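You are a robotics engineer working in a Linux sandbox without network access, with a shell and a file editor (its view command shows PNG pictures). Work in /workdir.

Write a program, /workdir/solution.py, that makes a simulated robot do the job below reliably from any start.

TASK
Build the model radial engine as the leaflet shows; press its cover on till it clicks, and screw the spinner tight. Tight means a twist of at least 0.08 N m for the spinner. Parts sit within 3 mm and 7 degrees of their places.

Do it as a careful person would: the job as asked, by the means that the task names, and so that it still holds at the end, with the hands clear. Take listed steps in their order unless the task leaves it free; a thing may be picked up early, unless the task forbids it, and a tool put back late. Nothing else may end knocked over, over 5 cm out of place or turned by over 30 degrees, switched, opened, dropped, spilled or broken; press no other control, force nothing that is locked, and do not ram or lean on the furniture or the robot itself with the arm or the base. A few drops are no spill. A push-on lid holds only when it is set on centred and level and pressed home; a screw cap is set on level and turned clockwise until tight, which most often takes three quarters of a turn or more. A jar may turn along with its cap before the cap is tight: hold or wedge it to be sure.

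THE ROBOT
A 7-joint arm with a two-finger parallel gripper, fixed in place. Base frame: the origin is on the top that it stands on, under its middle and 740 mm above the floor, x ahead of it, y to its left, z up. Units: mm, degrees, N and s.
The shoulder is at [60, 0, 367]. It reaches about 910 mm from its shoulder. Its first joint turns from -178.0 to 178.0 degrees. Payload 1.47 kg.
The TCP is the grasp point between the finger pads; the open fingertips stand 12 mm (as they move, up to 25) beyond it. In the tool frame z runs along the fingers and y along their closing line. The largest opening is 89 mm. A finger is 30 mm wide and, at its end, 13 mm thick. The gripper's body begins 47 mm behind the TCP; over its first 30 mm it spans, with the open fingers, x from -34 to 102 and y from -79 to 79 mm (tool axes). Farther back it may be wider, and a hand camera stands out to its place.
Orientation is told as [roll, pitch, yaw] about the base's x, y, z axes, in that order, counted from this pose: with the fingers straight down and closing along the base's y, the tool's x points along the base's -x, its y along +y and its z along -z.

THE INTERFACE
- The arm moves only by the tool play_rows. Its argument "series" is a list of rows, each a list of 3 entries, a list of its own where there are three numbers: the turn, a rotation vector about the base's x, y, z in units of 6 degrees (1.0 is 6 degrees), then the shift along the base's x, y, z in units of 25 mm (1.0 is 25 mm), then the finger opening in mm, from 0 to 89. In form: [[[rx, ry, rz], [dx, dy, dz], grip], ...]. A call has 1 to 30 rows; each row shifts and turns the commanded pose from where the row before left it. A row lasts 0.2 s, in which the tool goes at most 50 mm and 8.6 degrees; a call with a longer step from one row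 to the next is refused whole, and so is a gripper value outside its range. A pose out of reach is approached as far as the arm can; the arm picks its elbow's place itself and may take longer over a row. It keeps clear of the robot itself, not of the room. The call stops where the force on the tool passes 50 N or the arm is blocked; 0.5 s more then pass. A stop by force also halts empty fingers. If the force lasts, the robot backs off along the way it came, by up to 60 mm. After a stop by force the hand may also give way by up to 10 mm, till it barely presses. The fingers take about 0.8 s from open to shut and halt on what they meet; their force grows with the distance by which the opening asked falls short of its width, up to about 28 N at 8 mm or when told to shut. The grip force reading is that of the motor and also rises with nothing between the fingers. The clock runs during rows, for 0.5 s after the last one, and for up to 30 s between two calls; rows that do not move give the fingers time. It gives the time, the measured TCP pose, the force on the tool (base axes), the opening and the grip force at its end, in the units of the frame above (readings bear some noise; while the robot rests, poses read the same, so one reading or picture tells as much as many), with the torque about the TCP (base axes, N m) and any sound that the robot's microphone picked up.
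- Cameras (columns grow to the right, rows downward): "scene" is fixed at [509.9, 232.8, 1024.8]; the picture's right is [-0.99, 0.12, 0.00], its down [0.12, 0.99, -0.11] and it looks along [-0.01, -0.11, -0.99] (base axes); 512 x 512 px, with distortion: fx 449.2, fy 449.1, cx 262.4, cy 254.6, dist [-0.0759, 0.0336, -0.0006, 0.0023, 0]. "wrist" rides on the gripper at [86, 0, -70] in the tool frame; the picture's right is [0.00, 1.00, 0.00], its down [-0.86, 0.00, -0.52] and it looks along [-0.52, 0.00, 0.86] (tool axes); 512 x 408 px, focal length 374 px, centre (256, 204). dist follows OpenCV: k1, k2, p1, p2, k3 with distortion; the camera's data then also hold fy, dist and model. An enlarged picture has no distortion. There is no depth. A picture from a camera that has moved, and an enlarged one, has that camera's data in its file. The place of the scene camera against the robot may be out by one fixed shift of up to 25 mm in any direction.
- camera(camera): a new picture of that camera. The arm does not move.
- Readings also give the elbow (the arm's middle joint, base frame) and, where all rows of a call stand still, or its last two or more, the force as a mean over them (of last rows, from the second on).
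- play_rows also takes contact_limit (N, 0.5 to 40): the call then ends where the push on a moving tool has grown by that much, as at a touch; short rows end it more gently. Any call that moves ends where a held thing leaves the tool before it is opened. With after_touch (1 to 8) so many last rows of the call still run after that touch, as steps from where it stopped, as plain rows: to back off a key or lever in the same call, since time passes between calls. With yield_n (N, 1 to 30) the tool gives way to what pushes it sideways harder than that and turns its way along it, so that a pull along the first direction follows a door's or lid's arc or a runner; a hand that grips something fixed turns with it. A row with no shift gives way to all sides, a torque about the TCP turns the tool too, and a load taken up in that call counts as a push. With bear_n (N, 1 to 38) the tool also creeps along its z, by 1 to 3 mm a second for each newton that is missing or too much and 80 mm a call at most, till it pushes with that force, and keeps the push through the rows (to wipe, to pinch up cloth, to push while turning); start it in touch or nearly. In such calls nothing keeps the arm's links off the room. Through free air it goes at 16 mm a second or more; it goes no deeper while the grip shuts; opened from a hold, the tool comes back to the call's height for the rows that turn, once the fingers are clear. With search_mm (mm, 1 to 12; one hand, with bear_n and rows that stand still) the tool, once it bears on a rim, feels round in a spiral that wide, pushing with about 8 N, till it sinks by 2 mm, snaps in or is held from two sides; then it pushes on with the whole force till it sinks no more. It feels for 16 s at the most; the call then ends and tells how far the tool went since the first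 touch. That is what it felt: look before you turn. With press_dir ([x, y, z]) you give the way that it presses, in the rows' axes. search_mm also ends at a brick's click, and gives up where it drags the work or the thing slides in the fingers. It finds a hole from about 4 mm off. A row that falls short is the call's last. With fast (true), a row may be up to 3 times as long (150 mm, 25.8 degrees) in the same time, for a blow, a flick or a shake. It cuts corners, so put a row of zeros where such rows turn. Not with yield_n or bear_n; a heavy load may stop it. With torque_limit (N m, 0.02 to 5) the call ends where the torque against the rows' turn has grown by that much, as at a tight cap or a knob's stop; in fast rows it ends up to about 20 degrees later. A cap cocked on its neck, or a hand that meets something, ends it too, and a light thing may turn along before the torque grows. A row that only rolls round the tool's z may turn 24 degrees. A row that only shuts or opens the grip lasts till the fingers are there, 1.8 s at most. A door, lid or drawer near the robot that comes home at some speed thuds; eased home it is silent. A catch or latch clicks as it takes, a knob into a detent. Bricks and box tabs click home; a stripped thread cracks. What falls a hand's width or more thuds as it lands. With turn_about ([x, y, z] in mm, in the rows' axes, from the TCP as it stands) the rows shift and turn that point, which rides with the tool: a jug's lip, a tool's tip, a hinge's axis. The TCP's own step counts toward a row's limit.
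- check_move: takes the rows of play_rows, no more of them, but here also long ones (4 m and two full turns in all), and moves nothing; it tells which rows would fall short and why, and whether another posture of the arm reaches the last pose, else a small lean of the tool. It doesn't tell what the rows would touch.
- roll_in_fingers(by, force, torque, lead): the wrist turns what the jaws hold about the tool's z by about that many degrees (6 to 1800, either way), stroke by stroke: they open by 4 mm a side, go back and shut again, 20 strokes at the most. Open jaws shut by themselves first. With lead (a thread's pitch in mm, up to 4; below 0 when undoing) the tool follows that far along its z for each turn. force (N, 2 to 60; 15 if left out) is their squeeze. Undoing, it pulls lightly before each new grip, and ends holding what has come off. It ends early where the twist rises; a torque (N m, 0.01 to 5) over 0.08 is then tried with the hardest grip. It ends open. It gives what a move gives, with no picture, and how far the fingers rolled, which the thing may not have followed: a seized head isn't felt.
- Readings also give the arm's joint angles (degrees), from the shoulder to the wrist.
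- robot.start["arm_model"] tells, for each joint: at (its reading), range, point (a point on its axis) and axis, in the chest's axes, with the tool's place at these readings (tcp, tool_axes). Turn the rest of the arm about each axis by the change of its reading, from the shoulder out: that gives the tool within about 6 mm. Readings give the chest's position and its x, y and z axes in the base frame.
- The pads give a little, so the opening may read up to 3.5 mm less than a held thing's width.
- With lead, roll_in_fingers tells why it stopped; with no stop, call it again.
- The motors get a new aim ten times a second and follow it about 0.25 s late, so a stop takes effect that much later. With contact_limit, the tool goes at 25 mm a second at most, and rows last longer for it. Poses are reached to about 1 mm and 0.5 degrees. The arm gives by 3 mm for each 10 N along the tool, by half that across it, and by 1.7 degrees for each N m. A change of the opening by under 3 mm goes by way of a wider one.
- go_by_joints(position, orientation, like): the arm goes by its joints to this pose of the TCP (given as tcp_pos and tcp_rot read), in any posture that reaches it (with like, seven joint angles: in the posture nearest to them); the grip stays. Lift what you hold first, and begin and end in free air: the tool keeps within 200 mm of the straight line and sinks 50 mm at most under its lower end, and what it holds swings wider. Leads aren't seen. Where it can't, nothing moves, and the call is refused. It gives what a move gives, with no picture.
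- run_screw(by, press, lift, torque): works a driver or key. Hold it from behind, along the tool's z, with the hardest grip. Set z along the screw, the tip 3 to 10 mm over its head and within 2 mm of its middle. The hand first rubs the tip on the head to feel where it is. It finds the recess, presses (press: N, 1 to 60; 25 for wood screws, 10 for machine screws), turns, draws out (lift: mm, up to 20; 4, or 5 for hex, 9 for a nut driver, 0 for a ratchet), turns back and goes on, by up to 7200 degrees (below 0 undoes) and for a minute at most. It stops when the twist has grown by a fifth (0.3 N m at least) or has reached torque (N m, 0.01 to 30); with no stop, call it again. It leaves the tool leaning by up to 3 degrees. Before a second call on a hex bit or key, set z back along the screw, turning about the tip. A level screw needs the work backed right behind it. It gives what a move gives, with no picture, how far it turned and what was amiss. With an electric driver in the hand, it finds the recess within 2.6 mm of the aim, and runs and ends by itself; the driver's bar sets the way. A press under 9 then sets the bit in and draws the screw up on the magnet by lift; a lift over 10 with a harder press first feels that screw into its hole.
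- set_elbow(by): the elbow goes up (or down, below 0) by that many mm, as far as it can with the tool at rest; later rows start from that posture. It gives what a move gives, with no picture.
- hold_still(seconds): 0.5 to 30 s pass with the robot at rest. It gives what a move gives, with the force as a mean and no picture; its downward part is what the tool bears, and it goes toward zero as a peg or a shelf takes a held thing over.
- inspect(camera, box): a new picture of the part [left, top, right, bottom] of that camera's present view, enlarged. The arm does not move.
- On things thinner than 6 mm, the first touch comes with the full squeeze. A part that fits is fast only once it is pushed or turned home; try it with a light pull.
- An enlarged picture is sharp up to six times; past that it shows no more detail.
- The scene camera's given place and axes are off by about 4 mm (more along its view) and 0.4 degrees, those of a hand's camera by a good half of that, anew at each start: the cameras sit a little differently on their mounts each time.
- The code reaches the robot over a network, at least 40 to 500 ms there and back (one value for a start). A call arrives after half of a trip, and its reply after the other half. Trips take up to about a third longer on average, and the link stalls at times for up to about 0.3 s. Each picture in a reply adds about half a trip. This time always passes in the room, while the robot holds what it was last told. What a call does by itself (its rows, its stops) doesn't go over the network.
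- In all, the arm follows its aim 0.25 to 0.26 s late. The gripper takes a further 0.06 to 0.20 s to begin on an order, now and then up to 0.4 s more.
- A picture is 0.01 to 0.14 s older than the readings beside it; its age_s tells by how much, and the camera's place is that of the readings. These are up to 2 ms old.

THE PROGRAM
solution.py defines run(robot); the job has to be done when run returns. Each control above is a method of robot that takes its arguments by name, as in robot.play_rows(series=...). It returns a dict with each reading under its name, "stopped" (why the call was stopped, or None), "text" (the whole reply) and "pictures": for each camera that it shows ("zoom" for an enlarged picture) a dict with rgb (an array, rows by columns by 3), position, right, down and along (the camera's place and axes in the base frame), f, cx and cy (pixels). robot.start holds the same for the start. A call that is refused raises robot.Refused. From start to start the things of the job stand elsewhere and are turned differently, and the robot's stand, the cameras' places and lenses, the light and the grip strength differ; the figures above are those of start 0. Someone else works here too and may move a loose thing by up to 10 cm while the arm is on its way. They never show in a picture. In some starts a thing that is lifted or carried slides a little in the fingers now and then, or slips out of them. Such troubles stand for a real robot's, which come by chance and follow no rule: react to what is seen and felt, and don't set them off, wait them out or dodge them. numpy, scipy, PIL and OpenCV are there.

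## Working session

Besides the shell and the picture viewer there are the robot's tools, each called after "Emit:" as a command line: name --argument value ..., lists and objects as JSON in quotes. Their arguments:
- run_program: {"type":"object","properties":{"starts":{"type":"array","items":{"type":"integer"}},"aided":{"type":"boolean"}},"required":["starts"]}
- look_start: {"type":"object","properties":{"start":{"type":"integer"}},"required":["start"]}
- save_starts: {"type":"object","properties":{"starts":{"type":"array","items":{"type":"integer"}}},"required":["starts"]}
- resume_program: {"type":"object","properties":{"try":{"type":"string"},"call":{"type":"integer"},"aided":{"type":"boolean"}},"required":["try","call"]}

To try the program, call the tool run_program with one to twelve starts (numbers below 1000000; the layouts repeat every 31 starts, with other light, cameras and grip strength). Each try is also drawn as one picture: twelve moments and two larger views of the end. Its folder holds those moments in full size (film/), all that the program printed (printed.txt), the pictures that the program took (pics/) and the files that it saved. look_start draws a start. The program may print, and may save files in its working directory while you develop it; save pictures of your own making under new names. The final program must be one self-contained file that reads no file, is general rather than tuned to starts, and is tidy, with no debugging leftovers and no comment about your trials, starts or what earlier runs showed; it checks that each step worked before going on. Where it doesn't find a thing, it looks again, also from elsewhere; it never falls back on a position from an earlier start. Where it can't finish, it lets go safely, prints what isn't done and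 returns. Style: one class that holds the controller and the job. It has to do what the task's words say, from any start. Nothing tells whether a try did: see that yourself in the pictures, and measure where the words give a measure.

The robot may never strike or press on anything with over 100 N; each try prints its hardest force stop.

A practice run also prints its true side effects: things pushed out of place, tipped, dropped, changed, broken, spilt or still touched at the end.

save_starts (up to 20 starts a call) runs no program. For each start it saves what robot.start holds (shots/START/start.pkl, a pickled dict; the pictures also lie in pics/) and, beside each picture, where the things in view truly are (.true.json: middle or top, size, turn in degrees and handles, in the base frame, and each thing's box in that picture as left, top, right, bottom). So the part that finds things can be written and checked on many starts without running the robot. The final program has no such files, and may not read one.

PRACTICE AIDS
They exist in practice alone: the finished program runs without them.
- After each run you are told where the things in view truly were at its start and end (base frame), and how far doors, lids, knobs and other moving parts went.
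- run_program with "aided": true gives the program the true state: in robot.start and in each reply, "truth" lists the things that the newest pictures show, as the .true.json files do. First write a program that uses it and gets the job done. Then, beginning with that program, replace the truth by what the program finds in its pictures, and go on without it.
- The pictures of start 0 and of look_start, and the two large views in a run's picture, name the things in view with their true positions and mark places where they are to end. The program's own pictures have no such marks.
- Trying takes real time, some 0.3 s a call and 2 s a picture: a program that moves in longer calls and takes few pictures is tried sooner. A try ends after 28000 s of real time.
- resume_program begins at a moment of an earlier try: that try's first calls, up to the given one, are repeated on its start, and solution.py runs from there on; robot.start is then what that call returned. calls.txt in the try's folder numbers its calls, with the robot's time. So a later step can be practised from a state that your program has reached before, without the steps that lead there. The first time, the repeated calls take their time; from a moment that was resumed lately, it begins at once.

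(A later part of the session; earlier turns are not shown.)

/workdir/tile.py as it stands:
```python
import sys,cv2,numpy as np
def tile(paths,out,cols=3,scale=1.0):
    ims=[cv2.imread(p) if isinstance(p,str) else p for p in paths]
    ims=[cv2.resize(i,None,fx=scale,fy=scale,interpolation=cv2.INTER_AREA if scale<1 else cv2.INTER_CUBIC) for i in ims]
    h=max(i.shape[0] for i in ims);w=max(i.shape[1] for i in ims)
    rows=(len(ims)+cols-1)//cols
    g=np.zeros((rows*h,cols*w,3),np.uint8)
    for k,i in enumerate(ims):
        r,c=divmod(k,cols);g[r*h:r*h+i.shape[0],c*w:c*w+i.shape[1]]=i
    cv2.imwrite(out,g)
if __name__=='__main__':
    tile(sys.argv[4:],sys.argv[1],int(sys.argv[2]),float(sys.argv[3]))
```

```bash
cd /workdir && sed -n 271,521p src/m_job.py; cat ik.py; cat dbg.py; cat main1.py; cat mkd.py
```

```text
        hand = self.go_in(item, pick)
        self.set_fingers(pick.width - 10, 2)
        if not -4.5 < self.reply["width"] - pick.width < 3:
            self.set_fingers(pick.opening, 2)
            raise RuntimeError(f"the fingers missed the {item.part.name}")
        slide = apply(inverse(self.hand), hand[:3, 3]) * (1, 0, 1)
        self.held = Record(part=item.part, pose=shift(slide) @ inverse(pick.grasp), width=pick.width)
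        self.forget(item)
        raised = shift(Z * pick.lift) @ hand
        self.glide(line(self.aim, raised, 4) + line(raised, pick.hover, 12))
        self.refuge = None

    def push(self, item, plan):
        """Set the shut fingers down behind a part and push it along."""
        start = self.go_in(item, plan.pick)
        self.play(line(self.aim, shift(plan.step) @ start, 4), contact_limit=4)
        moved_by = shift((self.hand - start)[:3, 3] * (1, 1, 0))
        item.pose, item.middle, self.refuge = moved_by @ item.pose, apply(moved_by, item.middle), None
        free = shift(-unit(plan.step) * 4) @ moved_by
        self.glide(line(self.aim, free @ start, 4) + line(free @ start, free @ plan.pick.hover, 8))

    def holding(self):
        return -4.5 < self.reply["width"] - self.held.width < 3

    def measure_held(self):
        """Find from a picture how the part sits in the fingers; true if it has slid."""
        held = self.held
        if not self.holding():
            raise RuntimeError(f"the {held.part.name} is not in the fingers")
        expected = self.hand @ held.pose
        view = self.close_up(apply(expected, held.part.middle), held.part.radius + 6, self.fixtures())
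        lever = apply(self.hand, Z * (fingertip(held.width) - 5)) - expected[:3, 3]
        to_pads = np.kron(np.eye(2), self.hand[:3, :3].T) @ np.block([[np.eye(3), np.radians(np.cross(np.eye(3), lever).T)],
                                                                      [np.zeros((3, 3)), np.eye(3)]])
        firm, slid = (fit(held.part.model, expected, [view], sigmas, (expected, to_pads.T @ np.diag(belief) @ to_pads))
                      for sigmas, belief in (((0.8, 0.4, 0.2, 0.15), (1, 3, 100, 30, 30, 1)),
                                             ((2.5, 1.5, 0.8, 0.4, 0.2, 0.15), (0.2, 3, 0.5, 3, 0.05, 1))))
        pose, held.match = slid if slid[1] > 1.12 * firm[1] else firm
        held.pose = inverse(self.hand) @ pose
        return distance(apply(pose, held.part.middle), apply(expected, held.part.middle)) > 2.5 or angle(pose[:3, 2], expected[:3, 2]) > 5

    def refit_engine(self, view):
        """The crankcase has some play in its frame: measure where it stands now."""
        rigid = [(np.eye(4), self.case)] + [(item.pose, item.part.model) for item in self.built if item.part.name == "cover"]
        covering = [apply(self.engine @ item.pose, item.part.model.triangles) for item in self.built if item.part.name != "cover"]
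        if self.held is not None:
            covering.append(apply(self.hand @ self.held.pose, self.held.part.model.triangles))
        view = Record(**{**vars(view), "hiding": np.vstack([view.hiding] + covering)})
        belief = (self.engine, UPRIGHT + np.diag([2, 2, 0, 0, 0, 2]))
        self.engine, match = fit(joined(rigid), self.engine, [view], (0.8, 0.4, 0.2, 0.15), belief)
        return match

    def shortfall(self, target):
        return (self.hand @ self.held.pose)[2, 3] - target[2, 3]

    def lower_onto(self, target, entry, slack=2.0):
        """Lower the held part, slowly where it enters (at that height) and arrives. Where it is held up, press lightly
        and move the way the lead-in pushes it. Gives how far it stopped short."""
        aside, stalls, held_up = np.zeros(3), 0, False

        def hand(short):
            return shift(aside + Z * short) @ target @ inverse(self.held.pose)

        for _ in range(20):
            before = self.shortfall(target)
            if held_up:
                self.play([hand(before - 2.3)] * 3)
                force = np.array(self.reply.get("mean force", self.reply["ft_force"]))
                aside[:2] += 0.17 * force[:2] * (np.linalg.norm(force[:2]) > 0.8)
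                held_up = force[2] > 2.5 or self.shortfall(target) < 3
                stalls = stalls + 1 if held_up and self.shortfall(target) > before - 0.8 else 0
            else:
                poses = [self.aim]
                for short, step in ((entry - target[2, 3] - 8, 1.5), (3, 3), (-0.8, 1.5)):
                    if -1 < short < (poses[-1] @ self.held.pose)[2, 3] - target[2, 3]:
                        poses += line(poses[-1], hand(short), step)
                self.play(poses[1:], contact_limit=6)
                held_up = True
            if self.shortfall(target) < (slack if stalls else 0.9) or stalls > 3 or not self.holding():
                break
        return self.shortfall(target)

    def let_go(self):
        """Open the fingers and take them straight up, clear of the part."""
        self.play([self.hand])
        self.set_fingers(self.held.width + RELEASE, 2)
        self.held = self.refuge = None
        free, clear = (shift(Z * rise) @ self.aim for rise in (12, max(45, MAT_TOP + SHAFT_TOP + 32 - self.aim[2, 3])))
        self.glide(line(self.aim, free, 4) + line(free, clear, 15))

    def stage(self, plan):
        """Set the held part down on the mat, to take it anew."""
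        part, berth = self.held.part, plan.berth
        if not self.travel(shift(Z * 20) @ berth @ inverse(self.held.pose)):
            raise RuntimeError("the place on the mat is out of reach")
        self.measure_held()
        self.lower_onto(berth, berth[2, 3] + 8, 10)
        self.let_go()
        self.loose.append(Record(part=part, pose=plan.settled, middle=apply(plan.settled, part.middle), studied=False))

    def build_in(self, berth):
        """Take the held part to its seat, push it home and let go."""
        part, seat = self.held.part, inverse(self.engine) @ berth
        entry = MAT_TOP + ENTRY_HEIGHT.get(part.name, SHAFT_TOP)

        def above(gap):
            return shift(Z * (entry + gap - berth[2, 3])) @ self.engine @ seat @ inverse(self.held.pose)

        self.sounds = []
        if not self.travel(above(9), [berth @ inverse(self.held.pose)]):
            raise RuntimeError(f"the seat of the {part.name} is out of reach")
        for attempt in range(6):
            self.refuge = above(9)
            slid, seated = self.measure_held(), berth @ inverse(self.held.pose)
            if slid and (strain(seated) == np.inf or hand_clearance(self.heights(), seated, self.carried_points()[:600]) < -1):
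                raise RuntimeError(f"the {part.name} has slid in the fingers")
            self.refit_engine(self.close_up(apply(self.engine, Z * 60), 62))
            aside = shift(level(90 * attempt) * 0.8 * (attempt > 1))
            self.steer(aside @ above(4))
            if self.lower_onto(aside @ self.engine @ seat, entry) < (9 if part.name in ("cover", "spinner") else 3):
                break
            self.glide(line(self.aim, above(9), 4))
        else:
            raise RuntimeError(f"the {part.name} does not go in")
        if part.name == "cover":
            self.press_cover()
        if part.name == "spinner":
            self.screw_spinner()
        self.let_go()
        self.check_seat(part, seat)

    def press_cover(self):
        """Press the cover home, harder and harder until it has clicked."""
        for _ in range(14):
            self.play([shift(-Z * 1.2) @ self.aim])
            clicked = any("snap" in sound or "click" in sound for sound in self.sounds)
            if self.reply["ft_force"][2] > (12 if clicked else 38):
                break
        if not clicked:
            raise RuntimeError("the cover has not clicked")

    def screw_spinner(self):
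        """Take the spinner along its axis and turn it until it is tight."""
        top = self.hand @ self.held.pose
        coaxial = shift(*self.engine[:2, 3], top[2, 3] + 2.5 + fingertip(self.held.width)) @ turn(Z * (heading(self.hand[:3, 1]) - 90)) @ FINGERS_DOWN
        if distance(coaxial[:2, 3], self.hand[:2, 3]) > 1.2 or angle(self.hand[:3, 2], -Z) > 1.5:
            self.play([self.hand])
            self.set_fingers(self.held.width + 10, 2)
            self.glide(line(self.aim, shift(Z * 8) @ self.aim, 4) + line(shift(Z * 8) @ self.aim, shift(Z * 8) @ coaxial, 4))
            self.steer(coaxial)
        for _ in range(4):
            self.note(self.robot.roll_in_fingers(by=720, force=15, torque=0.12, lead=1.1))
            self.aim = self.hand
            if "rose to the torque" in self.reply["text"]:
                return
        raise RuntimeError("the spinner is not tight")

    def check_seat(self, part, seat):
        """Look at a part that was just let go in the engine."""
        seat = shift(Z * (SEAT_HEIGHT[part.name] - seat[2, 3])) @ seat
        item = Record(part=part, pose=seat)
        self.built.append(item)
        middle = apply(self.engine @ seat, part.middle)
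        centre = (middle + apply(self.engine, Z * 60)) / 2
        self.opening = FULL_OPENING
        self.travel(self.sighting(centre, heading(self.aim[:3, 0]), 30, max(185, 2.6 * part.radius), 2))
        self.refit_engine(self.close_up(apply(self.engine, Z * 50), 66))
        others = [(self.engine, self.case)] + [(self.engine @ other.pose, other.part.model) for other in self.built[:-1]]
        view = self.close_up(middle, part.radius + 12, others)
        guesses = [shift(Z * rise) @ self.engine @ seat for rise in (0, 3, 6, 9)]
        pose, match = max((fit(part.model, guess, [view], prior=(guess, np.diag([10, 10, 0.1, 0.3, 0.3, 0.05]))) for guess in guesses),
                          key=lambda entry: entry[1])
        if part.name == "cover":
            item.pose = turn(Z * heading((inverse(self.engine) @ pose)[:3, 0])) @ shift(seat[:3, 3])
        self.seen = inverse(self.engine @ seat) @ pose, match

    def options(self, part):
        """Loose parts with a way to plan for them: those of that kind, the handiest first, and then their neighbours."""
        items = sorted((item for item in self.loose if item.part is part), key=lambda item: (item.pose[2, 2] < 0.9, abs(polar(item.pose)[0] - 480)))
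        for planner in (plans_for, skewed_plans, push_plans):
            yield from ((item, planner) for item in items)
        for item in items:
            near = sorted((other for other in self.loose if other is not item), key=lambda other: distance(other.middle, item.middle))
            yield from ((other, staging_plans) for other in near[:3] if distance(other.middle, item.middle) < 90 + other.part.radius)

    def reach_for(self, part):
        """Measure a loose part, plan for it and go to it."""
        for item, planner in self.options(part):
            if not item.studied and not self.study(item):
                self.doubted.append(item.middle)
                self.forget(item)
                raise RuntimeError(f"the {item.part.name} is not where it was")
            plans = planner(item.part, item.pose, self.seats(item.part), self.room(item), self.mat)
            fresh = (plan for plan in plans if all(np.abs(apply(plan.pick.hand, 50 * np.eye(3)) - apply(hand, 50 * np.eye(3))).max() > 7
                                                   for hand in self.tried))
            for plan in itertools.islice(fresh, 6):
                pick, self.opening = plan.pick, plan.pick.opening
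                self.tried.append(pick.hand)
                in_and_out = [pick.hand, shift(Z * pick.lift) @ pick.hand, *line(shift(Z * pick.lift) @ pick.hand, pick.hover, 20)]
                if self.travel(pick.hover, in_and_out):
                    return item, plan
        raise RuntimeError(f"no {part.name} can be taken")

    def put_down(self):
        """Set the held part down on the mat, however it sits in the fingers."""
        part, room = self.held.part, self.room()
        pick = Record(grasp=inverse(self.held.pose), width=self.held.width, cost=0.0)
        plans = set_downs(part, pick, lyings_of(part, self.hand @ self.held.pose, room, self.mat), room)
        plan = min(plans, key=lambda plan: plan.cost, default=None)
        if plan is None:
            raise RuntimeError(f"there is no room to put the {part.name} down")
        self.stage(plan)

    def recover(self):
        """After a step that failed: back off, free the hand and look at everything anew."""
        if self.refuge is not None:
            self.play(line(self.aim, self.refuge, 6))
            self.refuge = None
        if self.held is not None and self.holding():
            self.put_down()
        else:
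            self.held = None
            self.survey()

    def fetch(self, name):
        """Build in one part of that name."""
        self.tried, failed = [], False
        for _ in range(16):
            try:
                if failed:
                    self.recover()
                failed = False
                item, plan = self.reach_for(self.kit[name])
                if plan.action == "push":
                    self.push(item, plan)
                    continue
                self.pick_up(item, plan.pick)
                if plan.action == "seat":
                    self.build_in(plan.berth)
                    return
                self.stage(plan)
            except (RuntimeError, self.robot.Refused) as trouble:
                print(f"{trouble}; trying again")
                failed = True
        raise RuntimeError(f"the {name} is not built in")

    def build(self):
        self.find_engine()
        self.survey()
        for name in ORDER:
            self.fetch(name)
from dev import *
import sys
D=pickle.load(open('runs/031_start2/ik.pkl','rb')); M=D['model']; C=np.array(D['chest']); data=D['data']
AT=np.array(M['at']); PT=np.array(M['point'])+C; AX=unit(np.array(M['axis'])); T0=shift(np.array(M['tcp'])+C); T0[:3,:3]=np.array(M['tool_axes']).T; RG=np.array(M['range'])
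def fk(q):
    T=np.eye(4); P=[];A=[]
    for k in range(7):
        P.append(apply(T,PT[k])); A.append(T[:3,:3]@AX[k]); T=T@turn(AX[k]*(q[k]-AT[k]),PT[k])
    return T@T0,np.array(P),np.array(A)
def track(q,poses,W=np.ones(7),rest=None,g=0,sub=1):
    q=np.array(q,float)
    for p in poses:
        for it in range(3):
            T,P,A=fk(q); J=np.vstack([np.cross(A,T[:3,3]-P).T/1000,A.T]); e=np.r_[(p-T)[:3,3]/1000,np.radians(rotvec_between(T,p))]
            Ji=(W[:,None]*J.T)@np.linalg.inv((J*W)@J.T+1e-6*np.eye(6)); q+=np.degrees(Ji@e)
            if it==0 and g: q+=(np.eye(7)-Ji@J)@(rest(q)*g)
    return q
def poses_of(d,start):
    out=[start]
    for r in d['rows']: out.append(nudged(out[-1],np.r_[np.array(r[1])*25,np.array(r[0])*6]))
    return out[1:]
if __name__=='__main__':
    for d in data[:26]:
        T,P,A=fk(d['q1']); q=track(d['q0'],poses_of(d,fk(d['q0'])[0]))
        print(len(d['rows']),np.round(d['q0']).astype(int),np.round(d['q1']).astype(int),'err',np.round(q-d['q1']).astype(int)[[0,2,4]],'elb',np.round(d['e1']).astype(int),(P[3]-d['e1']).round(),np.abs(T[:3,3]-d['p']).max().round(1))
import time, pickle, base64, traceback, sys
np.set_printoptions(precision=2,suppress=True,linewidth=170)
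LOG=open('log.txt','w'); D=Record(calls=0,n=0,job=None,depth=0,t=0.0,fits=[])
def log(*a): print(f'[{D.calls:4d} {D.t:6.1f}]','  '*D.depth,*a,file=LOG,flush=True)
def ps(p): return f"{p[:3,3]} yaw {heading(p[:3,0]):.1f} tilt {angle(p[:3,2],Z):.1f}"
class Proxy:
    def __init__(s,r): s.r=r; s.start=r.start; s.Refused=r.Refused
    def __getattr__(s,name):
        f=getattr(s.r,name)
        def call(**k):
            D.calls+=1; r=f(**k); D.t=r.get('t') or D.t
            extra={a:b for a,b in k.items() if a!='series'}
            txt=[l for l in r['text'].split('\n') if l and not l.startswith(('t:','tcp_','ft_force','wrist_torque','width','gripper_force','joint angles','elbow','chest','joints allow'))]
            if name=='check_move' and 'short' in r['text']: log('check',r['text'][:200])
            if name not in('inspect','check_move') and (sys._getframe(2).f_code.co_name in('lower_onto','press_cover','screw_spinner','push') or (extra and extra!={'contact_limit':6}) or r['stopped'] or 'heard' in r['text'] or D.verbose):
                log(name,len(k.get('series',[])),extra if name!='go_by_joints' else '','|',(r['stopped'] or '')[:40],'p',r['tcp_pos'],'F',r['ft_force'],'w',r['width'],' '.join(t for t in txt if not t.startswith('stopped in'))[:300])
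            return r
        return call
D.verbose=False
def overlay(label,model,pose,view):
    im=view.rgb[:,:,::-1].copy()
    i=outline(model,apply(inverse(pose),view.eye)); P=apply(pose,model.points[i])
    if view.hiding is not None and len(P): P=P[~hidden(view.eye,P,view.hiding)]
    for u,v in project(view,P):
        if abs(u)<2000 and abs(v)<2000: cv2.circle(im,(int(u*16),int(v*16)),10,(0,255,255),-1,cv2.LINE_AA,4)
    cv2.putText(im,f'{D.calls} {label}',(4,16),0,0.55,(255,255,0),2)
    cv2.imwrite(f'ov{D.calls:04d}_{D.n%10}_{label.split()[0]}.jpg',im,[1,88]); D.n+=1
_fit,_locate=fit,locate
def fit(model,pose,views,*a,**k):
    out=_fit(model,pose,views,*a,**k); who=sys._getframe(1)
    if who.f_code.co_name=='<genexpr>': D.fits.append((model,out,views[-1],pose))
    elif 'self' in who.f_locals and who.f_code.co_name not in ('find_engine',):
        log('fit',who.f_code.co_name,len(views),'d',(out[0]-pose)[:3,3],rotvec_between(pose,out[0]),f'm {out[1]:.2f}')
        overlay(f'{who.f_code.co_name} {out[1]:.2f}',model,out[0],views[-1])
    return out
def locate(part,place,views,*a,**k):
    out=_locate(part,place,views,*a,**k); who=sys._getframe(1)
    if 'self' in who.f_locals:
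        log('locate',part.name,ps(out[0]),f'm {out[1]:.2f} off',apply(out[0],part.middle)-place,'sunk',round(sunk(part,out[0],D.job.mat),2),'green',round(mat_share(part.model,out[0],views[0]),2))
        pickle.dump(dict(name=part.name,place=place,args=a,views=[(v.picture,v.hiding) for v in views],err=D.job.camera_error,out=out),open(f'study{D.calls:04d}.pkl','wb'))
        for v in views: overlay(f'study {out[1]:.2f}',part.model,out[0],v)
    return out
def logged(f):
    def g(part,pose,*a,**k):
        t=time.time()
        for p in f(part,pose,*a,**k):
            if p.action=='push': log('plan',part.name,'DRAG',p.step,polar(p.pick.hand).round())
            else: log('plan',f.__name__[:4],part.name,p.action,f'cost {p.cost:.1f} ({p.pick.cost:.1f}) w{p.pick.width} o{p.pick.opening-p.pick.width:.0f}',polar(p.pick.hand).round(),polar(p.berth@p.pick.grasp).round(),'tcp',p.pick.grasp[:3,3].round(1),f't{time.time()-t:.1f}')
            yield p
        log('NOTE no more',f.__name__,part.name,ps(pose),f't{time.time()-t:.1f}')
    return g
plans_for,skewed_plans,push_plans=map(logged,(plans_for,skewed_plans,push_plans))
def pack(j):
    s={k:v for k,v in vars(j).items() if k not in ('robot','kit','case','reply','hand','loose','built','held','lens')}
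    s['lens']={**j.lens,'rgb':j.lens['rgb'].shape}
    one=lambda i:{k:(v.name if k=='part' else v) for k,v in vars(i).items() if k not in('views','pick')}
    return dict(s=s,loose=[one(i) for i in j.loose],built=[one(i) for i in j.built],held=j.held and one(j.held),calls=D.calls)
def unpack(robot,st):
    j=EngineBuilder.__new__(EngineBuilder); j.robot=robot; j.kit=build_kit(); j.case=shape(crankcase_solids(),2.5)
    j.sounds=[]; j.doubted=[]; j.refuge=None; j.tried=[]; j.surveys=1; vars(j).update(st['s']); j.lens['rgb']=np.zeros(j.lens['rgb'],np.uint8); j.note(robot.start)
    one=lambda d:Record(**{**d,'part':j.kit[d['part']],'studied':False,'middle':apply(d['pose'],j.kit[d['part']].middle)})
    j.loose=[one(d) for d in st['loose']]; j.built=[one(d) for d in st['built']]; j.held=st['held'] and one(st['held']); D.calls=st['calls']
    return j
def traced(name,save=False):
    f=getattr(EngineBuilder,name)
    def g(self,*a,**k):
        if save: pickle.dump(pack(self),open(f'state{D.calls:04d}.pkl','wb'))
        log('>',name,*[x if isinstance(x,(str,int,float)) else x.part.name if hasattr(x,'part') else '' for x in a]); D.depth+=1
        try: r=f(self,*a,**k)
        except Exception as e: log('!!',name,repr(e),'w',self.reply['width'],self.reply['tcp_pos']); raise
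        finally: D.depth-=1
        if isinstance(r,(float,bool,np.floating,np.bool_,str)) and (name!='measure_held' or r): log('<' if name!='measure_held' else 'NOTE slid',name,r)
        if name=='check_seat' and D.fits:
            m,o,v,_=max(D.fits,key=lambda e:e[1][1]); overlay(f'seat {o[1]:.2f}',m,o[0],v); log('SEAT',ps(self.seen[0]),[round(e[1][1],2) for e in D.fits]); D.fits.clear()
        if name=='survey':
            log('; '.join(f'{i.part.name[:5]} {i.pose[0,3]:.0f},{i.pose[1,3]:.0f} t{angle(i.pose[:3,2],Z):.0f} m{i.match*100:.0f}' for i in self.loose))
        if name=='pick_up': log('picked w',self.reply['width'],np.round(self.reply['joint angles']).astype(int))
        if name=='find_engine': log(ps(self.engine),self.camera_error)
        if name=='measure_held' and D.fits:
            for m,o,v,p in D.fits: log('hfit',(o[0]-p)[:3,3],rotvec_between(p,o[0]),f'{o[1]:.2f}')
            overlay(f'held {self.held.match:.2f}',m,self.hand@self.held.pose,v); D.fits.clear()
        if 0: log('held w',self.reply['width'],self.reply['gripper_force'],ps(self.hand@self.held.pose))
        return r
    setattr(EngineBuilder,name,g)
for n in TRACED:
    if hasattr(EngineBuilder,n): traced(n,n in SAVED)
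def run(robot):
    t=time.time(); robot=Proxy(robot)
    D.t=robot.start['t']
    j=D.job=unpack(robot,pickle.loads(base64.b64decode(STATE))) if STATE else EngineBuilder(robot)
    try: main(j)
    except Exception: log(traceback.format_exc()); print(traceback.format_exc()[-150:])
    print('built',len(j.built),'robot t',D.t,'real',round(time.time()-t),'calls',D.calls)
def main(j):
    if not STATE: j.find_engine(); j.survey()
    for name in ORDER[len(j.built):18]: j.fetch(name)
"""mkd.py main_file [state.pkl]: debug build"""
import sys,base64,subprocess
st=base64.b64encode(open(sys.argv[2],'rb').read()).decode() if len(sys.argv)>2 else ''
open('/tmp/head.py','w').write(f"STATE={st!r}\nTRACED='find_engine survey study pick_up measure_held refit_engine lower_onto let_go stage build_in press_cover screw_spinner check_seat fetch recover push put_down set_posture'.split()\nSAVED=('fetch','press_cover','screw_spinner','build_in')\n")
subprocess.run(['/workdir/mk.sh','/tmp/head.py',sys.argv[1],'/workdir/dbg.py'])
```

```bash
cd /workdir && ls runs | tail -20; ls runs/030_start99 | head -30; ls runs/030_start99/film; ./lg.sh 030_start99 200 | grep -n -i -B12 -A12 "193\|stopped" | head -90; cat lg.sh an.py
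```

```text
028_start65
028_start69
028_start72
029_start100
029_start64
029_start69
029_start72
030_start101
030_start103
030_start105
030_start106
030_start107
030_start108
030_start131
030_start94
030_start95
030_start96
030_start98
030_start99
031_start2
calls.txt
film
film.png
log.txt
ov0039_0_study.jpg
ov0039_1_study.jpg
ov0042_2_go_in.jpg
ov0042_3_go_in.jpg
ov0049_4_held.jpg
ov0050_5_refit_engine.jpg
ov0060_6_refit_engine.jpg
ov0061_7_seat.jpg
ov0067_8_study.jpg
ov0067_9_study.jpg
ov0070_0_go_in.jpg
ov0070_1_go_in.jpg
ov0077_2_held.jpg
ov0078_3_refit_engine.jpg
ov0086_4_held.jpg
ov0087_5_refit_engine.jpg
ov0100_6_refit_engine.jpg
ov0101_7_seat.jpg
ov0107_8_study.jpg
ov0107_9_study.jpg
ov0110_0_go_in.jpg
ov0110_1_go_in.jpg
ov0117_2_held.jpg
ov0127_3_study.jpg
ov0127_4_study.jpg
ov0130_5_go_in.jpg
00_0s.png
01_42s.png
02_90s.png
03_134s.png
04_190s.png
05_268s.png
06_343s.png
07_505s.png
08_692s.png
09_899s.png
10_999s.png
11_1162s.png
82-[167 284.6] < lower_onto 0.6163194794835789
83-[173 290.9] fit refit_engine 1 d [-0.13 -0.03 0.] [-0. -0. -0.03] m 0.46
84-[174 290.9] SEAT [0.02 -0.28 -0.52] yaw -0.2 tilt 2.0 [0.29, 0.24, 0.2, 0.16]
85-[174 290.9] > fetch cylinder
86-[180 299.4] locate cylinder [121.61 317.06 10.32] yaw 126.2 tilt 0.5 m 0.36 off [0.08 -0.1 -0.07] sunk -0.17 green 0.02
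87-[180 299.4] plan plan cylinder seat cost 0.9 (0.5) w19.9 o11 [327. 80. 39. 0. 0. 227.] [431. 39. 74. 0. -0. 257.] tcp [5. 0. 28.4] t0.5
88-[183 305.6] fit go_in 1 d [-0.2 0.04 -0.01] [-0.01 -0.04 0.18] m 0.36
89-[183 305.6] fit go_in 3 d [-0.02 -0.08 -0.18] [-0.1 -0.02 0.02] m 0.34
90-[187 314.8] picked w 19.8 [44 7 32 158 -13 16 -38]
91-[190 318.2] hfit [-0.22 -0.32 0.01] [-0.04 -0.02 0.49] 0.23
92-[190 318.2] hfit [-0.03 -0.58 -0.17] [-0.33 -0.27 0.52] 0.24
93-[191 318.2] fit refit_engine 1 d [-0.53 0.14 0.] [-0. 0. 0.12] m 0.44
94:[193 323.8]  16 {cl6} | p [396.4, 270.5, 74.1] F [0.6, -0.4, 0.8] w 19.8 
95:[193 323.8] < lower_onto 0.3531932197614225
96-[199 330.1] fit refit_engine 1 d [0.28 0.19 0.] [-0. -0. -0.21] m 0.45
97-[200 330.1] SEAT [-0.12 -0.16 1.01] yaw -0.0 tilt 1.8 [0.41, 0.41, 0.25, 0.24]
98-[200 330.1] > fetch cylinder
99-[206 337.8] locate cylinder [344.21 115.4 9.38] yaw -10.7 tilt 0.3 m 0.39 off [0.47 -0.57 -0.19] sunk 0.65 green 0.02
100-[206 337.8] plan plan cylinder seat cost 0.9 (0.8) w19.9 o11 [314. 21. 38. -0. 0. 148.] [472. 35. 74. 0. -0. 209.] tcp [8. -0. 28.4] t0.5
101-[209 344.8] fit go_in 1 d [-0.48 0.24 0.06] [-0.06 0.16 0.06] m 0.32
102-[209 344.8] fit go_in 3 d [0.09 -0.02 0.22] [-0.42 -0.15 0.1] m 0.32
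103-[211 349.4]  9 {cl6} | STOP6 p [352.1, 113.9, 47.5] F [-0.3, -1.3, 1.5] w 30.7 
104-[211 349.4] !! pick_up RuntimeError('the fingers met something at the cylinder') w 30.7 [352.1, 113.9, 47.5]
105-[211 349.4] > recover
106-[212 351.8] > survey
107-[224 360.5] ignit 721,277 t16 m59; prope 230,63 t1 m73; housi 602,344 t1 m55; spinn 362,340 t4 m69; cover 508,83 t0 m61; cylin 279,122 t5 m41; cylin 183,265 t3 m38; cylin 202,114 t5 m34; hub p 426,84 
--
128-[268 445.8] hfit [0.1 0.17 -0.02] [0.05 -0.02 0.11] 0.22
129-[268 445.8] hfit [-0.3 -0.59 -0.57] [1.88 -0.87 0.24] 0.27
130-[269 445.8] fit refit_engine 1 d [-0.39 0.46 0.] [-0. -0. 0.18] m 0.34
131-[271 451.1]  16 {cl6} | p [445.9, 274.1, 74.0] F [-0.7, -3.0, 0.0] w 20.1 
132-[271 451.1] < lower_onto 0.15212854826787492
133-[277 457.2] fit refit_engine 1 d [-0. -0.49 -0.] [-0. -0. -0.16] m 0.39
134-[278 457.2] SEAT [0.08 0.05 0.99] yaw -0.0 tilt 1.6 [0.42, 0.42, 0.27, 0.22]
135-[278 457.2] > fetch cylinder
136-[284 464.4] locate cylinder [203.32 114.14 9.9] yaw -42.4 tilt 0.5 m 0.31 off [0.22 -0.25 0.05] sunk 0.25 green 0.06
137-[284 464.4] plan plan cylinder seat cost 5.3 (4.3) w19.9 o11 [187. 34. 40. 9. 3. 284.] [449. 23. 75. 9. 5. 298.] tcp [15.6 0. 29.9] t1.4
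138-[287 473.6] fit go_in 1 d [-0.12 0.22 -0.] [-0.01 -0.01 0.08] m 0.42
139-[287 473.6] fit go_in 3 d [-0.11 -0.02 -0.08] [-0.38 0.26 0.03] m 0.32
140:[288 476.9]  24 {cl6} | stopped in row 1: the arm was blocked (f p [234.2, 87.1, 172.1] F [-0.5, 0.7, 0.4] w 31.2 the forearm leant on something, up to 193 N hardest press of base, trunk or arm so far
141:[288 476.9] !! pick_up RuntimeError('the arm was stopped (stopped in row 1: the arm was blocked (forearm on something outside); the commanded pose is now the measured one)') w 31.2 [234.2, 87.1, 172.1
142-[288 476.9] > recover
143-[289 477.7] > survey
144-[301 488.1] ignit 721,277 t15 m58; prope 230,63 t1 m70; housi 602,344 t2 m54; spinn 362,340 t3 m65; cover 508,83 t0 m60; cylin 204,115 t3 m34; hub p 426,84 t4 m67; small 566,276 t3 m55; small 277,197 
145-[307 512.7] locate cylinder [203.3 114.22 10.06] yaw -42.4 tilt 0.4 m 0.32 off [-0.04 -0.21 -0.13] sunk 0.06 green 0.05
146-[307 512.7] plan plan cylinder seat cost 5.4 (4.4) w19.9 o11 [187. 34. 40. 10. 3. 284.] [449. 23. 75. 9. 5. 298.] tcp [15.6 0. 29.9] t2.0
147-[307 512.7] plan plan cylinder seat cost 5.4 (4.7) w19.9 o11 [187. 34. 40. 10. 3. 104.] [449. 23. 75. 9. 5. 118.] tcp [15.6 -0. 29.9] t2.0
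148-[310 520.2] fit go_in 1 d [0.05 0.13 0.01] [0.14 0.19 0.07] m 0.42
149-[310 520.2] fit go_in 3 d [0.05 0.03 0.07] [-0.07 0.25 0.08] m 0.35
150:[311 524.6]  24 {cl6} | stopped in row 1: the arm was blocked (f p [234.3, 86.6, 172.9] F [-0.2, 0.0, 0.8] w 30.9 the forearm leant on something, up to 150 N hardest press of base, trunk or arm so far
151:[311 524.6] !! pick_up RuntimeError('the arm was stopped (stopped in row 1: the arm was blocked (forearm on something outside); the commanded pose is now the measured one)') w 30.9 [234.3, 86.6, 172.9
152-[311 524.6] > recover
153-[312 525.4] > survey
154:[314 527.7]  8 {} | stopped in row 2: the arm was blocked (f p [231.4, 92.8, 185.6] F [0.0, 0.0, 0.7] w 88.7 the forearm leant on something, up to 94 N hardest press of base, trunk or arm so far: 192 
155:[314 527.7] !! survey RuntimeError('the arm was stopped (stopped in row 2: the arm was blocked (forearm on something outside); the commanded pose is now the measured one)') w 88.7 [231.4, 92.8, 185.6]
156:[314 527.7] !! recover RuntimeError('the arm was stopped (stopped in row 2: the arm was blocked (forearm on something outside); the commanded pose is now the measured one)') w 88.7 [231.4, 92.8, 185.6
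157-[314 527.7] > recover
158-[314 527.7] > survey
159:[316 530.1]  8 {} | stopped in row 3: the arm was blocked (f p [240.1, 105.9, 216.4] F [0.3, 0.4, -0.3] w 88.7 the forearm leant on something, up to 62 N hardest press of base, trunk or arm so far: 19
160:[316 530.1] !! survey RuntimeError('the arm was stopped (stopped in row 3: the arm was blocked (forearm on something outside); the commanded pose is now the measured one)') w 88.7 [240.1, 105.9, 216.4
161:[316 530.1] !! recover RuntimeError('the arm was stopped (stopped in row 3: the arm was blocked (forearm on something outside); the commanded pose is now the measured one)') w 88.7 [240.1, 105.9, 216.
162-[316 530.1] > recover
163-[316 530.1] > survey
164-[328 537.8] ignit 721,277 t15 m59; prope 230,63 t1 m74; housi 602,344 t1 m57; spinn 362,340 t1 m65; cover 508,83 t1 m61; cylin 202,114 t5 m35; hub p 426,85 t5 m82; small 310,157 t12 m58; small 564,278
165-[334 564.2] locate cylinder [203.24 114.14 10.13] yaw -42.5 tilt 0.2 m 0.32 off [0.15 -0.08 0.26] sunk -0.07 green 0.05
166-[334 564.2] plan plan cylinder seat cost 5.1 (4.1) w19.9 o11 [186. 34. 39. 10. 3. 284.] [449. 23. 73. 9. 5. 298.] tcp [15.3 0. 28.4] t1.5
167-[334 564.2] plan plan cylinder seat cost 5.2 (4.4) w19.9 o11 [186. 34. 39. 10. 3. 104.] [449. 23. 73. 9. 5. 118.] tcp [15.3 -0. 28.4] t1.5
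168-[334 564.2] plan plan cylinder seat cost 5.4 (4.4) w19.9 o11 [186. 34. 40. 10. 3. 284.] [449. 23. 75. 9. 5. 298.] tcp [15.6 0. 29.9] t1.5
169-[334 564.2] plan plan cylinder seat cost 5.4 (4.7) w19.9 o11 [186. 34. 40. 10. 3. 104.] [449. 23. 75. 9. 5. 118.] tcp [15.6 -0. 29.9] t1.5
170-[334 564.2] plan plan cylinder seat cost 5.7 (4.7) w19.9 o11 [186. 34. 41. 10. 3. 284.] [449. 23. 76. 9. 5. 298.] tcp [15.9 0. 31.3] t1.5
171-[334 564.2] plan plan cylinder seat cost 5.7 (5.0) w19.9 o11 [186. 34. 41. 10. 3. 104.] [449. 23. 76. 9. 5. 118.] tcp [15.9 -0. 31.3] t1.5
172-[334 564.2] plan plan cylinder seat cost 6.4 (3.8) w19.9 o11 [186. 35. 40. 19. 5. 103.] [447. 24. 75. 18. 9. 118.] tcp [12.3 -0. 30.1] t1.5
173-[337 571.5] fit go_in 1 d [-0.13 0.02 0.01] [0.07 0.07 0.17] m 0.31
--
178-[345 583.3] fit refit_engine 1 d [0.12 -0.31 0.] [0. -0. -0.16] m 0.27
179-[349 589.9]  16 {cl6} | STOP11 p [471.1, 180.4, 88.6] F [-0.8, 0.0, 0.0] w 20.2 hardest press of base, trunk or arm so far: 192 N stops so far: 4
180-[350 591.1]  3 {} | p [470.3, 179.9, 86.4] F [-0.4, 0.2, -0.8] w 20.2 mean force: [-0.44, 0.34, 0.25] hardest press of base, trunk or arm so far: 192 N stops so far: 4
181-[351 592.4]  6 {cl6} | STOP3 p [470.3, 180.5, 84.2] F [0.3, 0.3, -1.3] w 20.2 hardest press of base, trunk or arm so far: 192 N stops so far: 4
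182-[352 593.6]  3 {} | p [470.2, 180.5, 84.2] F [-1.4, 1.3, 4.8] w 20.2 mean force: [-1.74, 0.82, 4.23] hardest press of base, trunk or arm so far: 192 N stops so far: 4
183-[353 594.8]  3 {} | p [470.3, 180.6, 84.0] F [-2.2, 0.0, 4.7] w 20.2 mean force: [-2.42, 0.21, 4.88] hardest press of base, trunk or arm so far: 192 N stops so far: 4
184-[354 596.0]  3 {} | p [470.1, 180.5, 84.0] F [2.4, 1.7, 2.2] w 20.2 mean force: [1.57, 1.33, 2.24] hardest press of base, trunk or arm so far: 192 N stops so far: 4
185-[355 597.2]  5 {cl6} | STOP3 p [470.1, 180.6, 83.7] F [0.9, 1.4, 1.6] w 20.2 hardest press of base, trunk or arm so far: 192 N stops so far: 4
186-[356 598.4]  3 {} | p [470.2, 180.3, 83.4] F [0.2, 0.6, 5.4] w 20.2 mean force: [0.35, 0.06, 4.64] hardest press of base, trunk or arm so far: 192 N stops so far: 4
187-[357 599.7]  3 {} | p [470.2, 180.3, 83.3] F [0.6, -0.1, 3.6] w 20.2 mean force: [-0.3, -0.24, 4.98] hardest press of base, trunk or arm so far: 192 N stops so far: 4
188-[358 601.0]  3 {} | p [470.2, 180.2, 83.0] F [-0.2, 1.8, 5.7] w 20.2 mean force: [0.06, 0.59, 6.31] hardest press of base, trunk or arm so far: 192 N stops so far: 4
189-[359 602.2]  3 {} | p [470.5, 180.3, 82.7] F [-0.3, -1.3, 7.3] w 20.2 mean force: [-0.68, -0.12, 6.79] hardest press of base, trunk or arm so far: 192 N stops so far: 4
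190:[359 602.2] < lower_onto 7.582207263983193
191-[361 604.4] hfit [0.04 -0.01 -0.] [0.07 -0.02 0.17] 0.17
192-[361 604.4] hfit [0.27 -0.21 -0.39] [2.61 3.07 0.35] 0.25
193-[362 604.4] fit refit_engine 1 d [0.26 -0.02 0.] [-0. -0. 0.04] m 0.26
#!/bin/bash
# compact log view
grep -v '> \(let_go\|measure_held\|refit\|study\|lower\|check\|pick_up\|build_in\)\|< \(study\|refit\)' $(ls -d /workdir/runs/$1* | head -1)/log.txt | sed 's/  */ /g; s/play_rows//; s/.contact_limit.: /cl/; s/stopped in row \([0-9]*\): the force on the tool/STOP\1/; s/\[ /[/g; s/ \]/]/g' | cut -c1-${2:-230}
"""an.py RUNPREFIX [-v]: anomalies of a batch"""
import sys,glob,re,numpy as np
num=lambda s:[float(x) for x in re.findall(r'-?\d+\.?\d*',s)]
for r in sorted(glob.glob(f'/workdir/runs/{sys.argv[1]}*')):
    try: L=open(r+'/log.txt').read().split('\n')
    except Exception: continue
    out=[]; cur=''; fmax=(0,''); stages=0; post=0
    for l in L:
        m=re.match(r'\[ *(\d+) +([\d.]+)\] *(.*)',l)
        if not m: continue
        c,t,x=m.groups(); x=re.sub(' +',' ',x)
        if x.startswith('> fetch'): cur=x[8:]
        if x.startswith('> stage'): stages+=1
        if x.startswith('> set_posture'): post+=1
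        if x.startswith('!!') and not x.startswith(('!! fetch',)): out.append(f'{c} {cur}: '+x[3:].replace('RuntimeError','').replace('; the commanded pose is now the measured one','')[:110])
        if x.startswith('> put_down') or x.startswith('> push') or x.startswith('NOTE'): out.append(f'{c} {cur}: {x[:100]}')
        if x.startswith('< lower_onto'):
            v=num(x)[0]
            if v>(4.5 if cur in('cover','spinner') else 1.6) or v<-2: out.append(f'{c} {cur}: short {v:.1f}')
        if x.startswith('SEAT'):
            v=num(x)
            if max(abs(v[0]),abs(v[1]))>1.2 or abs(v[2])>1.9 or v[4]>3.5 or max(v[5:])<0.22 or (abs(v[3])>4 and cur in('cylinder','exhaust ring','ignition ring','cover','propeller')): out.append(f'{c} {cur}: {x}')
        if x.startswith('locate'):
            mm=float(re.search(r' m ([\d.]+)',x).group(1))
            if mm<(0.25 if 'cyl' in x else 0.33): out.append(f'{c} {x[:100]}')
        if x.startswith('fit refit') :
            v=num(x)
            if max(abs(v[1]),abs(v[2]))>1.3 or v[-1]<0.17: out.append(f'{c} {cur}: {x}')
        if 'heard' in x and 'snap' not in x: out.append(f'{c} {cur}: '+x[x.index('heard'):][:80])
        f=re.search(r' F (\[.*?\])',x)
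        if f and cur!='cover':
            v=np.linalg.norm(num(f.group(1))); fmax=max(fmax,(round(v,1),c+' '+cur))
    print(r.split('/')[-1],'stages',stages,'postures',post,'Fmax',float(fmax[0]),fmax[1])
    for o in out[:int(sys.argv[2]) if len(sys.argv)>2 else 8]: print('    ',o)
```

```bash
cd /workdir && python3 -c "
import pickle,numpy as np
s=pickle.load(open('shots/32/start.pkl','rb'))
print(s.keys()); print(s['arm_model']); print(s['text'][:1500])
"; ls shots; cat dev.py | head -40
```

```text
0
1
10
11
12
13
14
15
2
3
4
5
6
7
8
9
import json,glob,pickle,numpy as np,cv2,time
np.set_printoptions(precision=2,suppress=True,linewidth=150)
for f in sorted(glob.glob('/workdir/src/[a-y]_*.py')): exec(compile(open(f).read(),f,'exec'))
from tile import tile
def draw(model,pose,view,col=(0,255,255),im=None,up=1):
    if im is None: im=cv2.resize(view.rgb[:,:,::-1],None,fx=up,fy=up,interpolation=cv2.INTER_CUBIC).copy()
    i=outline(model,apply(inverse(pose),view.eye)); P=apply(pose,model.points[i])
    if view.hiding is not None: P=P[~hidden(view.eye,P,view.hiding)]
    for u,v in (project(view,P)+.5)*up-.5: cv2.circle(im,(int(u*16),int(v*16)),12,col,-1,cv2.LINE_AA,4)
    return im
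def ps(p): return f"{p[:3,3]} yaw {heading(p[:3,0]):.2f} tilt {angle(p[:3,2],Z):.2f}"
def fit_dims(make,dims,pose,pics,error,free_pose=range(6),free_cam=False,sigmas=(1.2,.8,.5,.3,.2,.12,.12),fixed=()):
    dims=dict(dims); names=[k for k in dims if k not in fixed]; d0=dict(dims); n=len(names)
    for sigma in sigmas:
      for rep in range(2):
        m=make(**dims); D=[]
        for k in names:
            m2=make(**{**dims,k:dims[k]+.002}); dist,j=cKDTree(np.c_[m2.points,np.abs(m2.tangents)]).query(np.c_[m.points,np.abs(m.tangents)]); D.append((m2.points[j]-m.points)/.002*(dist<.02)[:,None])
        D=np.array(D).reshape(n,len(m.points),3); tree=cKDTree(m.points)
        E=[find_edges(m,pose,make_view(p,error),3*sigma) for p in pics]; I=[tree.query(e.points)[1] for e in E]; base=[e.points.copy() for e in E]
        dd=np.zeros(n)
        for it in range(4):
            lhs=np.diag(np.r_[np.full(6,.01),np.full(3,.01),np.full(3,1),np.full(n,.3)]); rhs=np.zeros(12+n); W=[];M=[]
            for e,i,b,p in zip(E,I,base,pics):
                v=make_view(p,error); e.points=b+np.einsum('k,kij->ij',dd,D[:,i])
                miss,w,P,g=edge_terms(e,pose,v,sigma)
                rows=np.c_[g,np.radians(np.cross(P-pose[:3,3],g)),-g@v.axes.T,np.radians(np.cross(P-v.eye,g))@v.axes.T,np.einsum('kij,ij->ik',D[:,i],g@pose[:3,:3])]
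                t=w/(4*sigma)**2; lhs+=rows.T@(rows*t[:,None]); rhs+=rows.T@(t*miss); W.append(w); M.append(miss)
            fr=list(free_pose)+(list(range(6,12)) if free_cam else [])+list(range(12,12+n))
            s=np.zeros(12+n); s[fr]=np.linalg.solve(lhs[np.ix_(fr,fr)],rhs[fr])
            pose=nudged(pose,s[:6]); error=error+s[6:12]; dd+=s[12:]
        for k,x in zip(names,dd): dims[k]+=x
    print(ps(pose),'err',error,'match',np.array([w.mean() for w in W]),'rms',np.sqrt(np.average(np.concatenate(M)**2,weights=np.concatenate(W))).round(3)); print({k:round(float(v),2) for k,v in dims.items()})
    return dims,pose,error
def load_pic(png):
    d=json.load(open(png[:-4]+'.json')); d={k:(np.array(v) if isinstance(v,list) else v) for k,v in d.items()}
    d['rgb']=cv2.imread(png)[:,:,::-1].copy(); return d
def load_survey(s):
    r=sorted(glob.glob(f'/workdir/runs/00[89]_start{s}'))[-1]; st=pickle.load(open(r+'/state.pkl','rb'))
    return st['engine'],[make_view(load_pic(p),st['err']) for p in sorted(glob.glob(r+'/pics/*zoom.png'))[-6:]],st['err']Traceback (most recent call last):
  File "<string>", line 3, in <module>
    s=pickle.load(open('shots/32/start.pkl','rb'))
                  ~~~~^^^^^^^^^^^^^^^^^^^^^^^^^^^
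FileNotFoundError: [Errno 2] No such file or directory: 'shots/32/start.pkl'
```

```bash
cd /workdir && python3 -c "
import pickle,numpy as np
s=pickle.load(open('shots/6/start.pkl','rb'))
print(s.keys()); print(s['arm_model']); print(s['text'][:1500])
"; ./lg.sh 030_start99 220 | awk -F'[][ ]+' '$2>=160 && $2<=290' | grep -i "picked\|posture\|plan"; ls shots/6 shots/6/*
```

```text
dict_keys(['stopped', 'text', 't', 'tcp_pos', 'tcp_rot', 'ft_force', 'wrist_torque', 'width', 'gripper_force', 'joint angles', 'elbow', 'chest position', 'chest axes', 'pictures', 'arm_model'])
{'at': [67.06, -35.21, -38.24, 139.57, -22.19, 70.85, -138.09], 'range': [[-175.0, 175.0], [-116.0, 118.0], [-175.0, 175.0], [-3.0, 181.0], [-175.0, 175.0], [-95.0, 178.0], [-175.0, 175.0]], 'point': [[60.0, 0.0, 0.0], [60.0, 0.0, 0.0], [-5.9, -155.6, 239.4], [37.2, -137.2, 263.2], [315.1, 72.8, 218.6], [315.1, 72.8, 218.6], [371.6, 123.6, 121.6]], 'axis': [[0.0, 0.0, 1.0], [-0.9209, 0.3898, 0.0], [-0.2248, -0.531, 0.817], [-0.5262, 0.7719, 0.3569], [0.703, 0.631, -0.3282], [-0.668, 0.7442, 0.0001], [-0.0001, 0.0, -1.0]], 'slides': [False, False, False, False, False, False, False], 'tcp': [371.6, 123.6, -28.2], 'tool_axes': [[-1.0, 0.0, 0.0001], [0.0, 1.0, 0.0], [-0.0001, 0.0, -1.0]]}
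t: 0.0
tcp_pos: [371.7, 123.6, 338.9]
tcp_rot: [0.0, 0.0, 0.0]
ft_force: [0.4, 0.2, 0.1]
wrist_torque: [0.0, -0.02, 0.01]
width: 88.8
gripper_force: 0.1
joint angles: [67.1, -35.2, -38.2, 139.6, -22.2, 70.8, -138.1]
elbow: [36.4, -136.3, 631.3]
chest position: [0.0, -0.1, 367.0]
chest axes: [[1.0, 0.0, 0.0], [0.0, 1.0, 0.0], [0.0, 0.0, 1.0]]
[161 276.6] picked w 19.9 [5 7 2 157 -3 16 -80]
[180 299.4] plan plan cylinder seat cost 0.9 (0.5) w19.9 o11 [327. 80. 39. 0. 0. 227.] [431. 39. 74. 0. -0. 257.] tcp [5. 0. 28.4] t0.5
[187 314.8] picked w 19.8 [44 7 32 158 -13 16 -38]
[206 337.8] plan plan cylinder seat cost 0.9 (0.8) w19.9 o11 [314. 21. 38. -0. 0. 148.] [472. 35. 74. 0. -0. 209.] tcp [8. -0. 28.4] t0.5
[230 387.2] plan plan cylinder seat cost 0.6 (0.3) w19.9 o11 [283. 65. 39. 0. 0. 179.] [382. 38. 74. 0. -0. 129.] tcp [8. 0. 28.4] t0.2
[237 402.5] picked w 19.9 [27 0 38 166 0 14 1]
[258 426.4] plan plan cylinder seat cost 1.6 (1.5) w19.9 o11 [259. 28. 38. -0. 0. 138.] [472. 35. 74. 0. -0. 209.] tcp [8. -0. 28.4] t0.7
[265 441.4] picked w 20.1 [-10 -4 42 170 10 13 35]
[284 464.4] plan plan cylinder seat cost 5.3 (4.3) w19.9 o11 [187. 34. 40. 9. 3. 284.] [449. 23. 75. 9. 5. 298.] tcp [15.6 0. 29.9] t1.4
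shots/6/start.pkl

shots/6:
pics
start.pkl

shots/6/pics:
000_scene.json
000_scene.png
000_scene.true.json
000_wrist.json
000_wrist.png
000_wrist.true.json
```

View /workdir/runs/030_start99/film/07_505s.png

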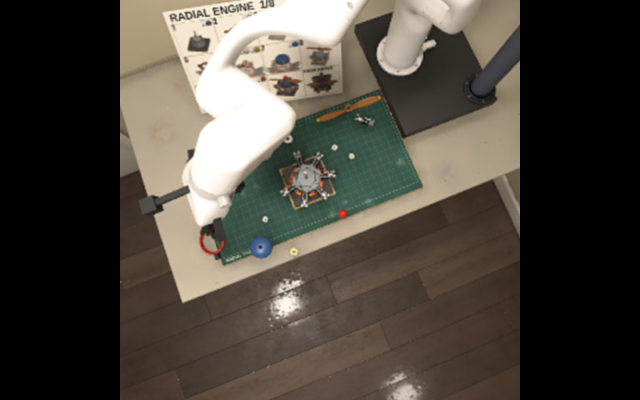

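```bash
cd /workdir && sed -n 280,292p runs/030_start99/calls.txt | cut -c1-300; ls runs/030_start99/pics | sed -n 1,400p | awk 'NR%20==0'; grep -n "posture\|\[ 28[4-9]" runs/030_start99/log.txt | cut -c1-400 | head -20; cat main4.py; cat t3.py
```

```text
280 461.2 s play_rows
281 461.3 s inspect
282 461.6 s check_move
283 464.4 s play_rows
284 464.5 s inspect
285 468.2 s check_move
286 473.6 s play_rows
287 473.7 s inspect
288 476.9 s play_rows
289 477.7 s play_rows
290 478.0 s check_move
291 482.8 s play_rows
292 482.9 s inspect
027_zoom.png
074_zoom.png
121_zoom.png
174_zoom.png
209_zoom.png
248_zoom.png
285_zoom.png
320_zoom.png
348_zoom.png
384_zoom.png
434_zoom.png
487_zoom.png
529_zoom.png
569_zoom.png
612_zoom.png
655_zoom.png
699_zoom.png
756_zoom.png
2:[   1    0.0]    > set_posture 
9:[  33   80.2]      > set_posture 
234:[ 284  464.4]      locate cylinder [203.32 114.14   9.9 ] yaw -42.4 tilt 0.5 m 0.31 off [ 0.22 -0.25  0.05] sunk 0.25 green 0.06
235:[ 284  464.4]    < study True
236:[ 284  464.4]    plan plan cylinder seat cost 5.3 (4.3) w19.9 o11 [187.  34.  40.   9.   3. 284.] [449.  23.  75.   9.   5. 298.] tcp [15.6  0.  29.9] t1.4
237:[ 286  473.6]    > pick_up cylinder 
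238:[ 287  473.6]      fit go_in 1 d [-0.12  0.22 -0.  ] [-0.01 -0.01  0.08] m 0.42
239:[ 287  473.6]      fit go_in 3 d [-0.11 -0.02 -0.08] [-0.38  0.26  0.03] m 0.32
240:[ 288  476.9]      play_rows 24 {'contact_limit': 6} | stopped in row 1: the arm was blocked (f p [234.2, 87.1, 172.1] F [-0.5, 0.7, 0.4] w 31.2 the forearm leant on something, up to 193 N hardest press of base, trunk or arm so far: 192 N stops so far: 1
241:[ 288  476.9]      !! pick_up RuntimeError('the arm was stopped (stopped in row 1: the arm was blocked (forearm on something outside); the commanded pose is now the measured one)') w 31.2 [234.2, 87.1, 172.1]
242:[ 288  476.9]    > recover
243:[ 289  477.7]      > survey
570:[ 642  991.8]    > set_posture 
def main(j):
    rng=np.random.default_rng(int(abs(j.hand[0,3])*10)); data=[]
    j.engine=j.mat=shift(470,70,10)@turn(Z*-90); j.leaflet=j.engine@shift(215,0,-10)
    play=j.robot.r.play_rows
    def rec(**k):
        a=j.reply; r=play(**k); data.append(dict(q0=a['joint angles'],e0=a['elbow'],aim=j.aim.copy(),rows=k['series'],q1=r['joint angles'],e1=r['elbow'],p=r['tcp_pos'],rot=r['tcp_rot'],t=r['t']-a['t'],stop=r['stopped'],text=r['text'][-200:])); return r
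    class P:
        def __getattr__(s,n): return rec if n=='play_rows' else getattr(R,n)
    R=j.robot; j.robot=P()
    for k in range(70):
        near=rng.random()<0.4
        q=[rng.uniform(170,260) if near else rng.uniform(260,650),rng.uniform(5,55) if near else rng.uniform(0,35),rng.uniform(170,260),rng.normal()*10,rng.normal()*12+10*near,rng.uniform(50,310)]
        g=from_polar(q)
        if strain(g)==np.inf: continue
        try:
            ok=j.travel(g)
            if k%10==0: j.play([j.aim]*15)
            if k==3: print(R.check_move(series=[[[0,0,1],[1,0,0],50]])['text'], j.reply['text'])
        except Exception as e: print(e)
    pickle.dump(dict(data=data,model=R.start['arm_model'],chest=R.start['chest position']),open('ik.pkl','wb'))
from dev import *
import sys,os
class R: pass
KIT=build_kit()
def offline(s):
    r=R(); r.start=pickle.load(open(f'shots/{s%31}/start.pkl','rb')); globals()['build_kit']=lambda:KIT
    j=EngineBuilder(r); j.kit=KIT
    st=pickle.load(open(run_dir(s)+'/studied.pkl','rb')); E=j.engine=j.mat=st['s']['engine']
    f=f'/tmp/leaf{s}.pkl'
    if not os.path.exists(f):
        E,V,_=load_survey(s); pickle.dump(find_leaflet(make_plan(V,E),E),open(f,'wb'))
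    j.leaflet=pickle.load(open(f,'rb')); j.loose=[Record(part=j.kit[d['part']],pose=d['pose'],good=d['studied']) for d in st['loose']]
    if s==37: j.loose.append(Record(part=j.kit['cylinder'],pose=shift(390.7,50.5,10)@turn(Z*-90),good=True))
    if s==46:
        for i in j.loose:
            if i.part.name=='ignition ring': i.pose=shift(902,229,0)@turn(Z*92)
    for i in j.loose:
        if angle(i.pose[:3,2],Z)<(3 if i.good else 12): i.pose=turn(swing(i.pose[:3,2],Z),apply(i.pose,i.part.middle))@i.pose
        d=sunk(i.part,i.pose,E)+i.part.raised
        if not i.good and abs(d)<5: i.pose=shift(Z*d)@i.pose
        i.middle=apply(i.pose,i.part.middle)
    return j
if __name__=='__main__':
  for s in map(int,sys.argv[1:]):
    j=offline(s); print('start',s,flush=True)
    for name in ORDER:
        part=j.kit[name]
        for k in range(4):
            item=max([i for i in j.loose if i.part is part],key=lambda e:(e.pose[2,2]>0.9,-abs(distance(e.pose[:2,3],SHOULDER[:2])-480)))
            t=time.time(); A=(part,item.pose,j.seats(part),j.room(item),j.mat); p=next(itertools.chain(*[f(*A) for f in (plans_for,skewed_plans,push_plans)]),None); t=time.time()-t
            if p is None: print('  NONE',name,ps(item.pose),round(t,1),flush=True); j.forget(item); break
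            if p.action=='push': print('  DRAG',name,p.step,polar(p.pick.hand).round(),p.pick.hand[:3,3],round(t,1)); item.pose=shift(p.step)@item.pose; continue
            p.final=p.action=='seat'
            if p.cost>3 or t>3 or len(sys.argv)==2: print(f"  {name} r{polar(item.pose)[0]:.0f} tilt{angle(item.pose[:3,2],Z):.0f} {'final' if p.final else 'STAGE'} cost {p.cost:.1f} ({p.pick.cost:.1f}) w{p.pick.width} o{p.pick.opening-p.pick.width:.0f}",polar(p.pick.hand)[3:].round(),polar(p.berth@p.pick.grasp).round(),f"tilt {angle(p.berth[:3,2],Z):.0f} t{t:.1f}",flush=True)
            if p.final:
                seat=inverse(j.engine)@p.berth; seat[2,3]=SEAT_HEIGHT[name]
                j.built.append(Record(part=part,pose=seat)); j.forget(item); break
            item.pose=p.settled
```

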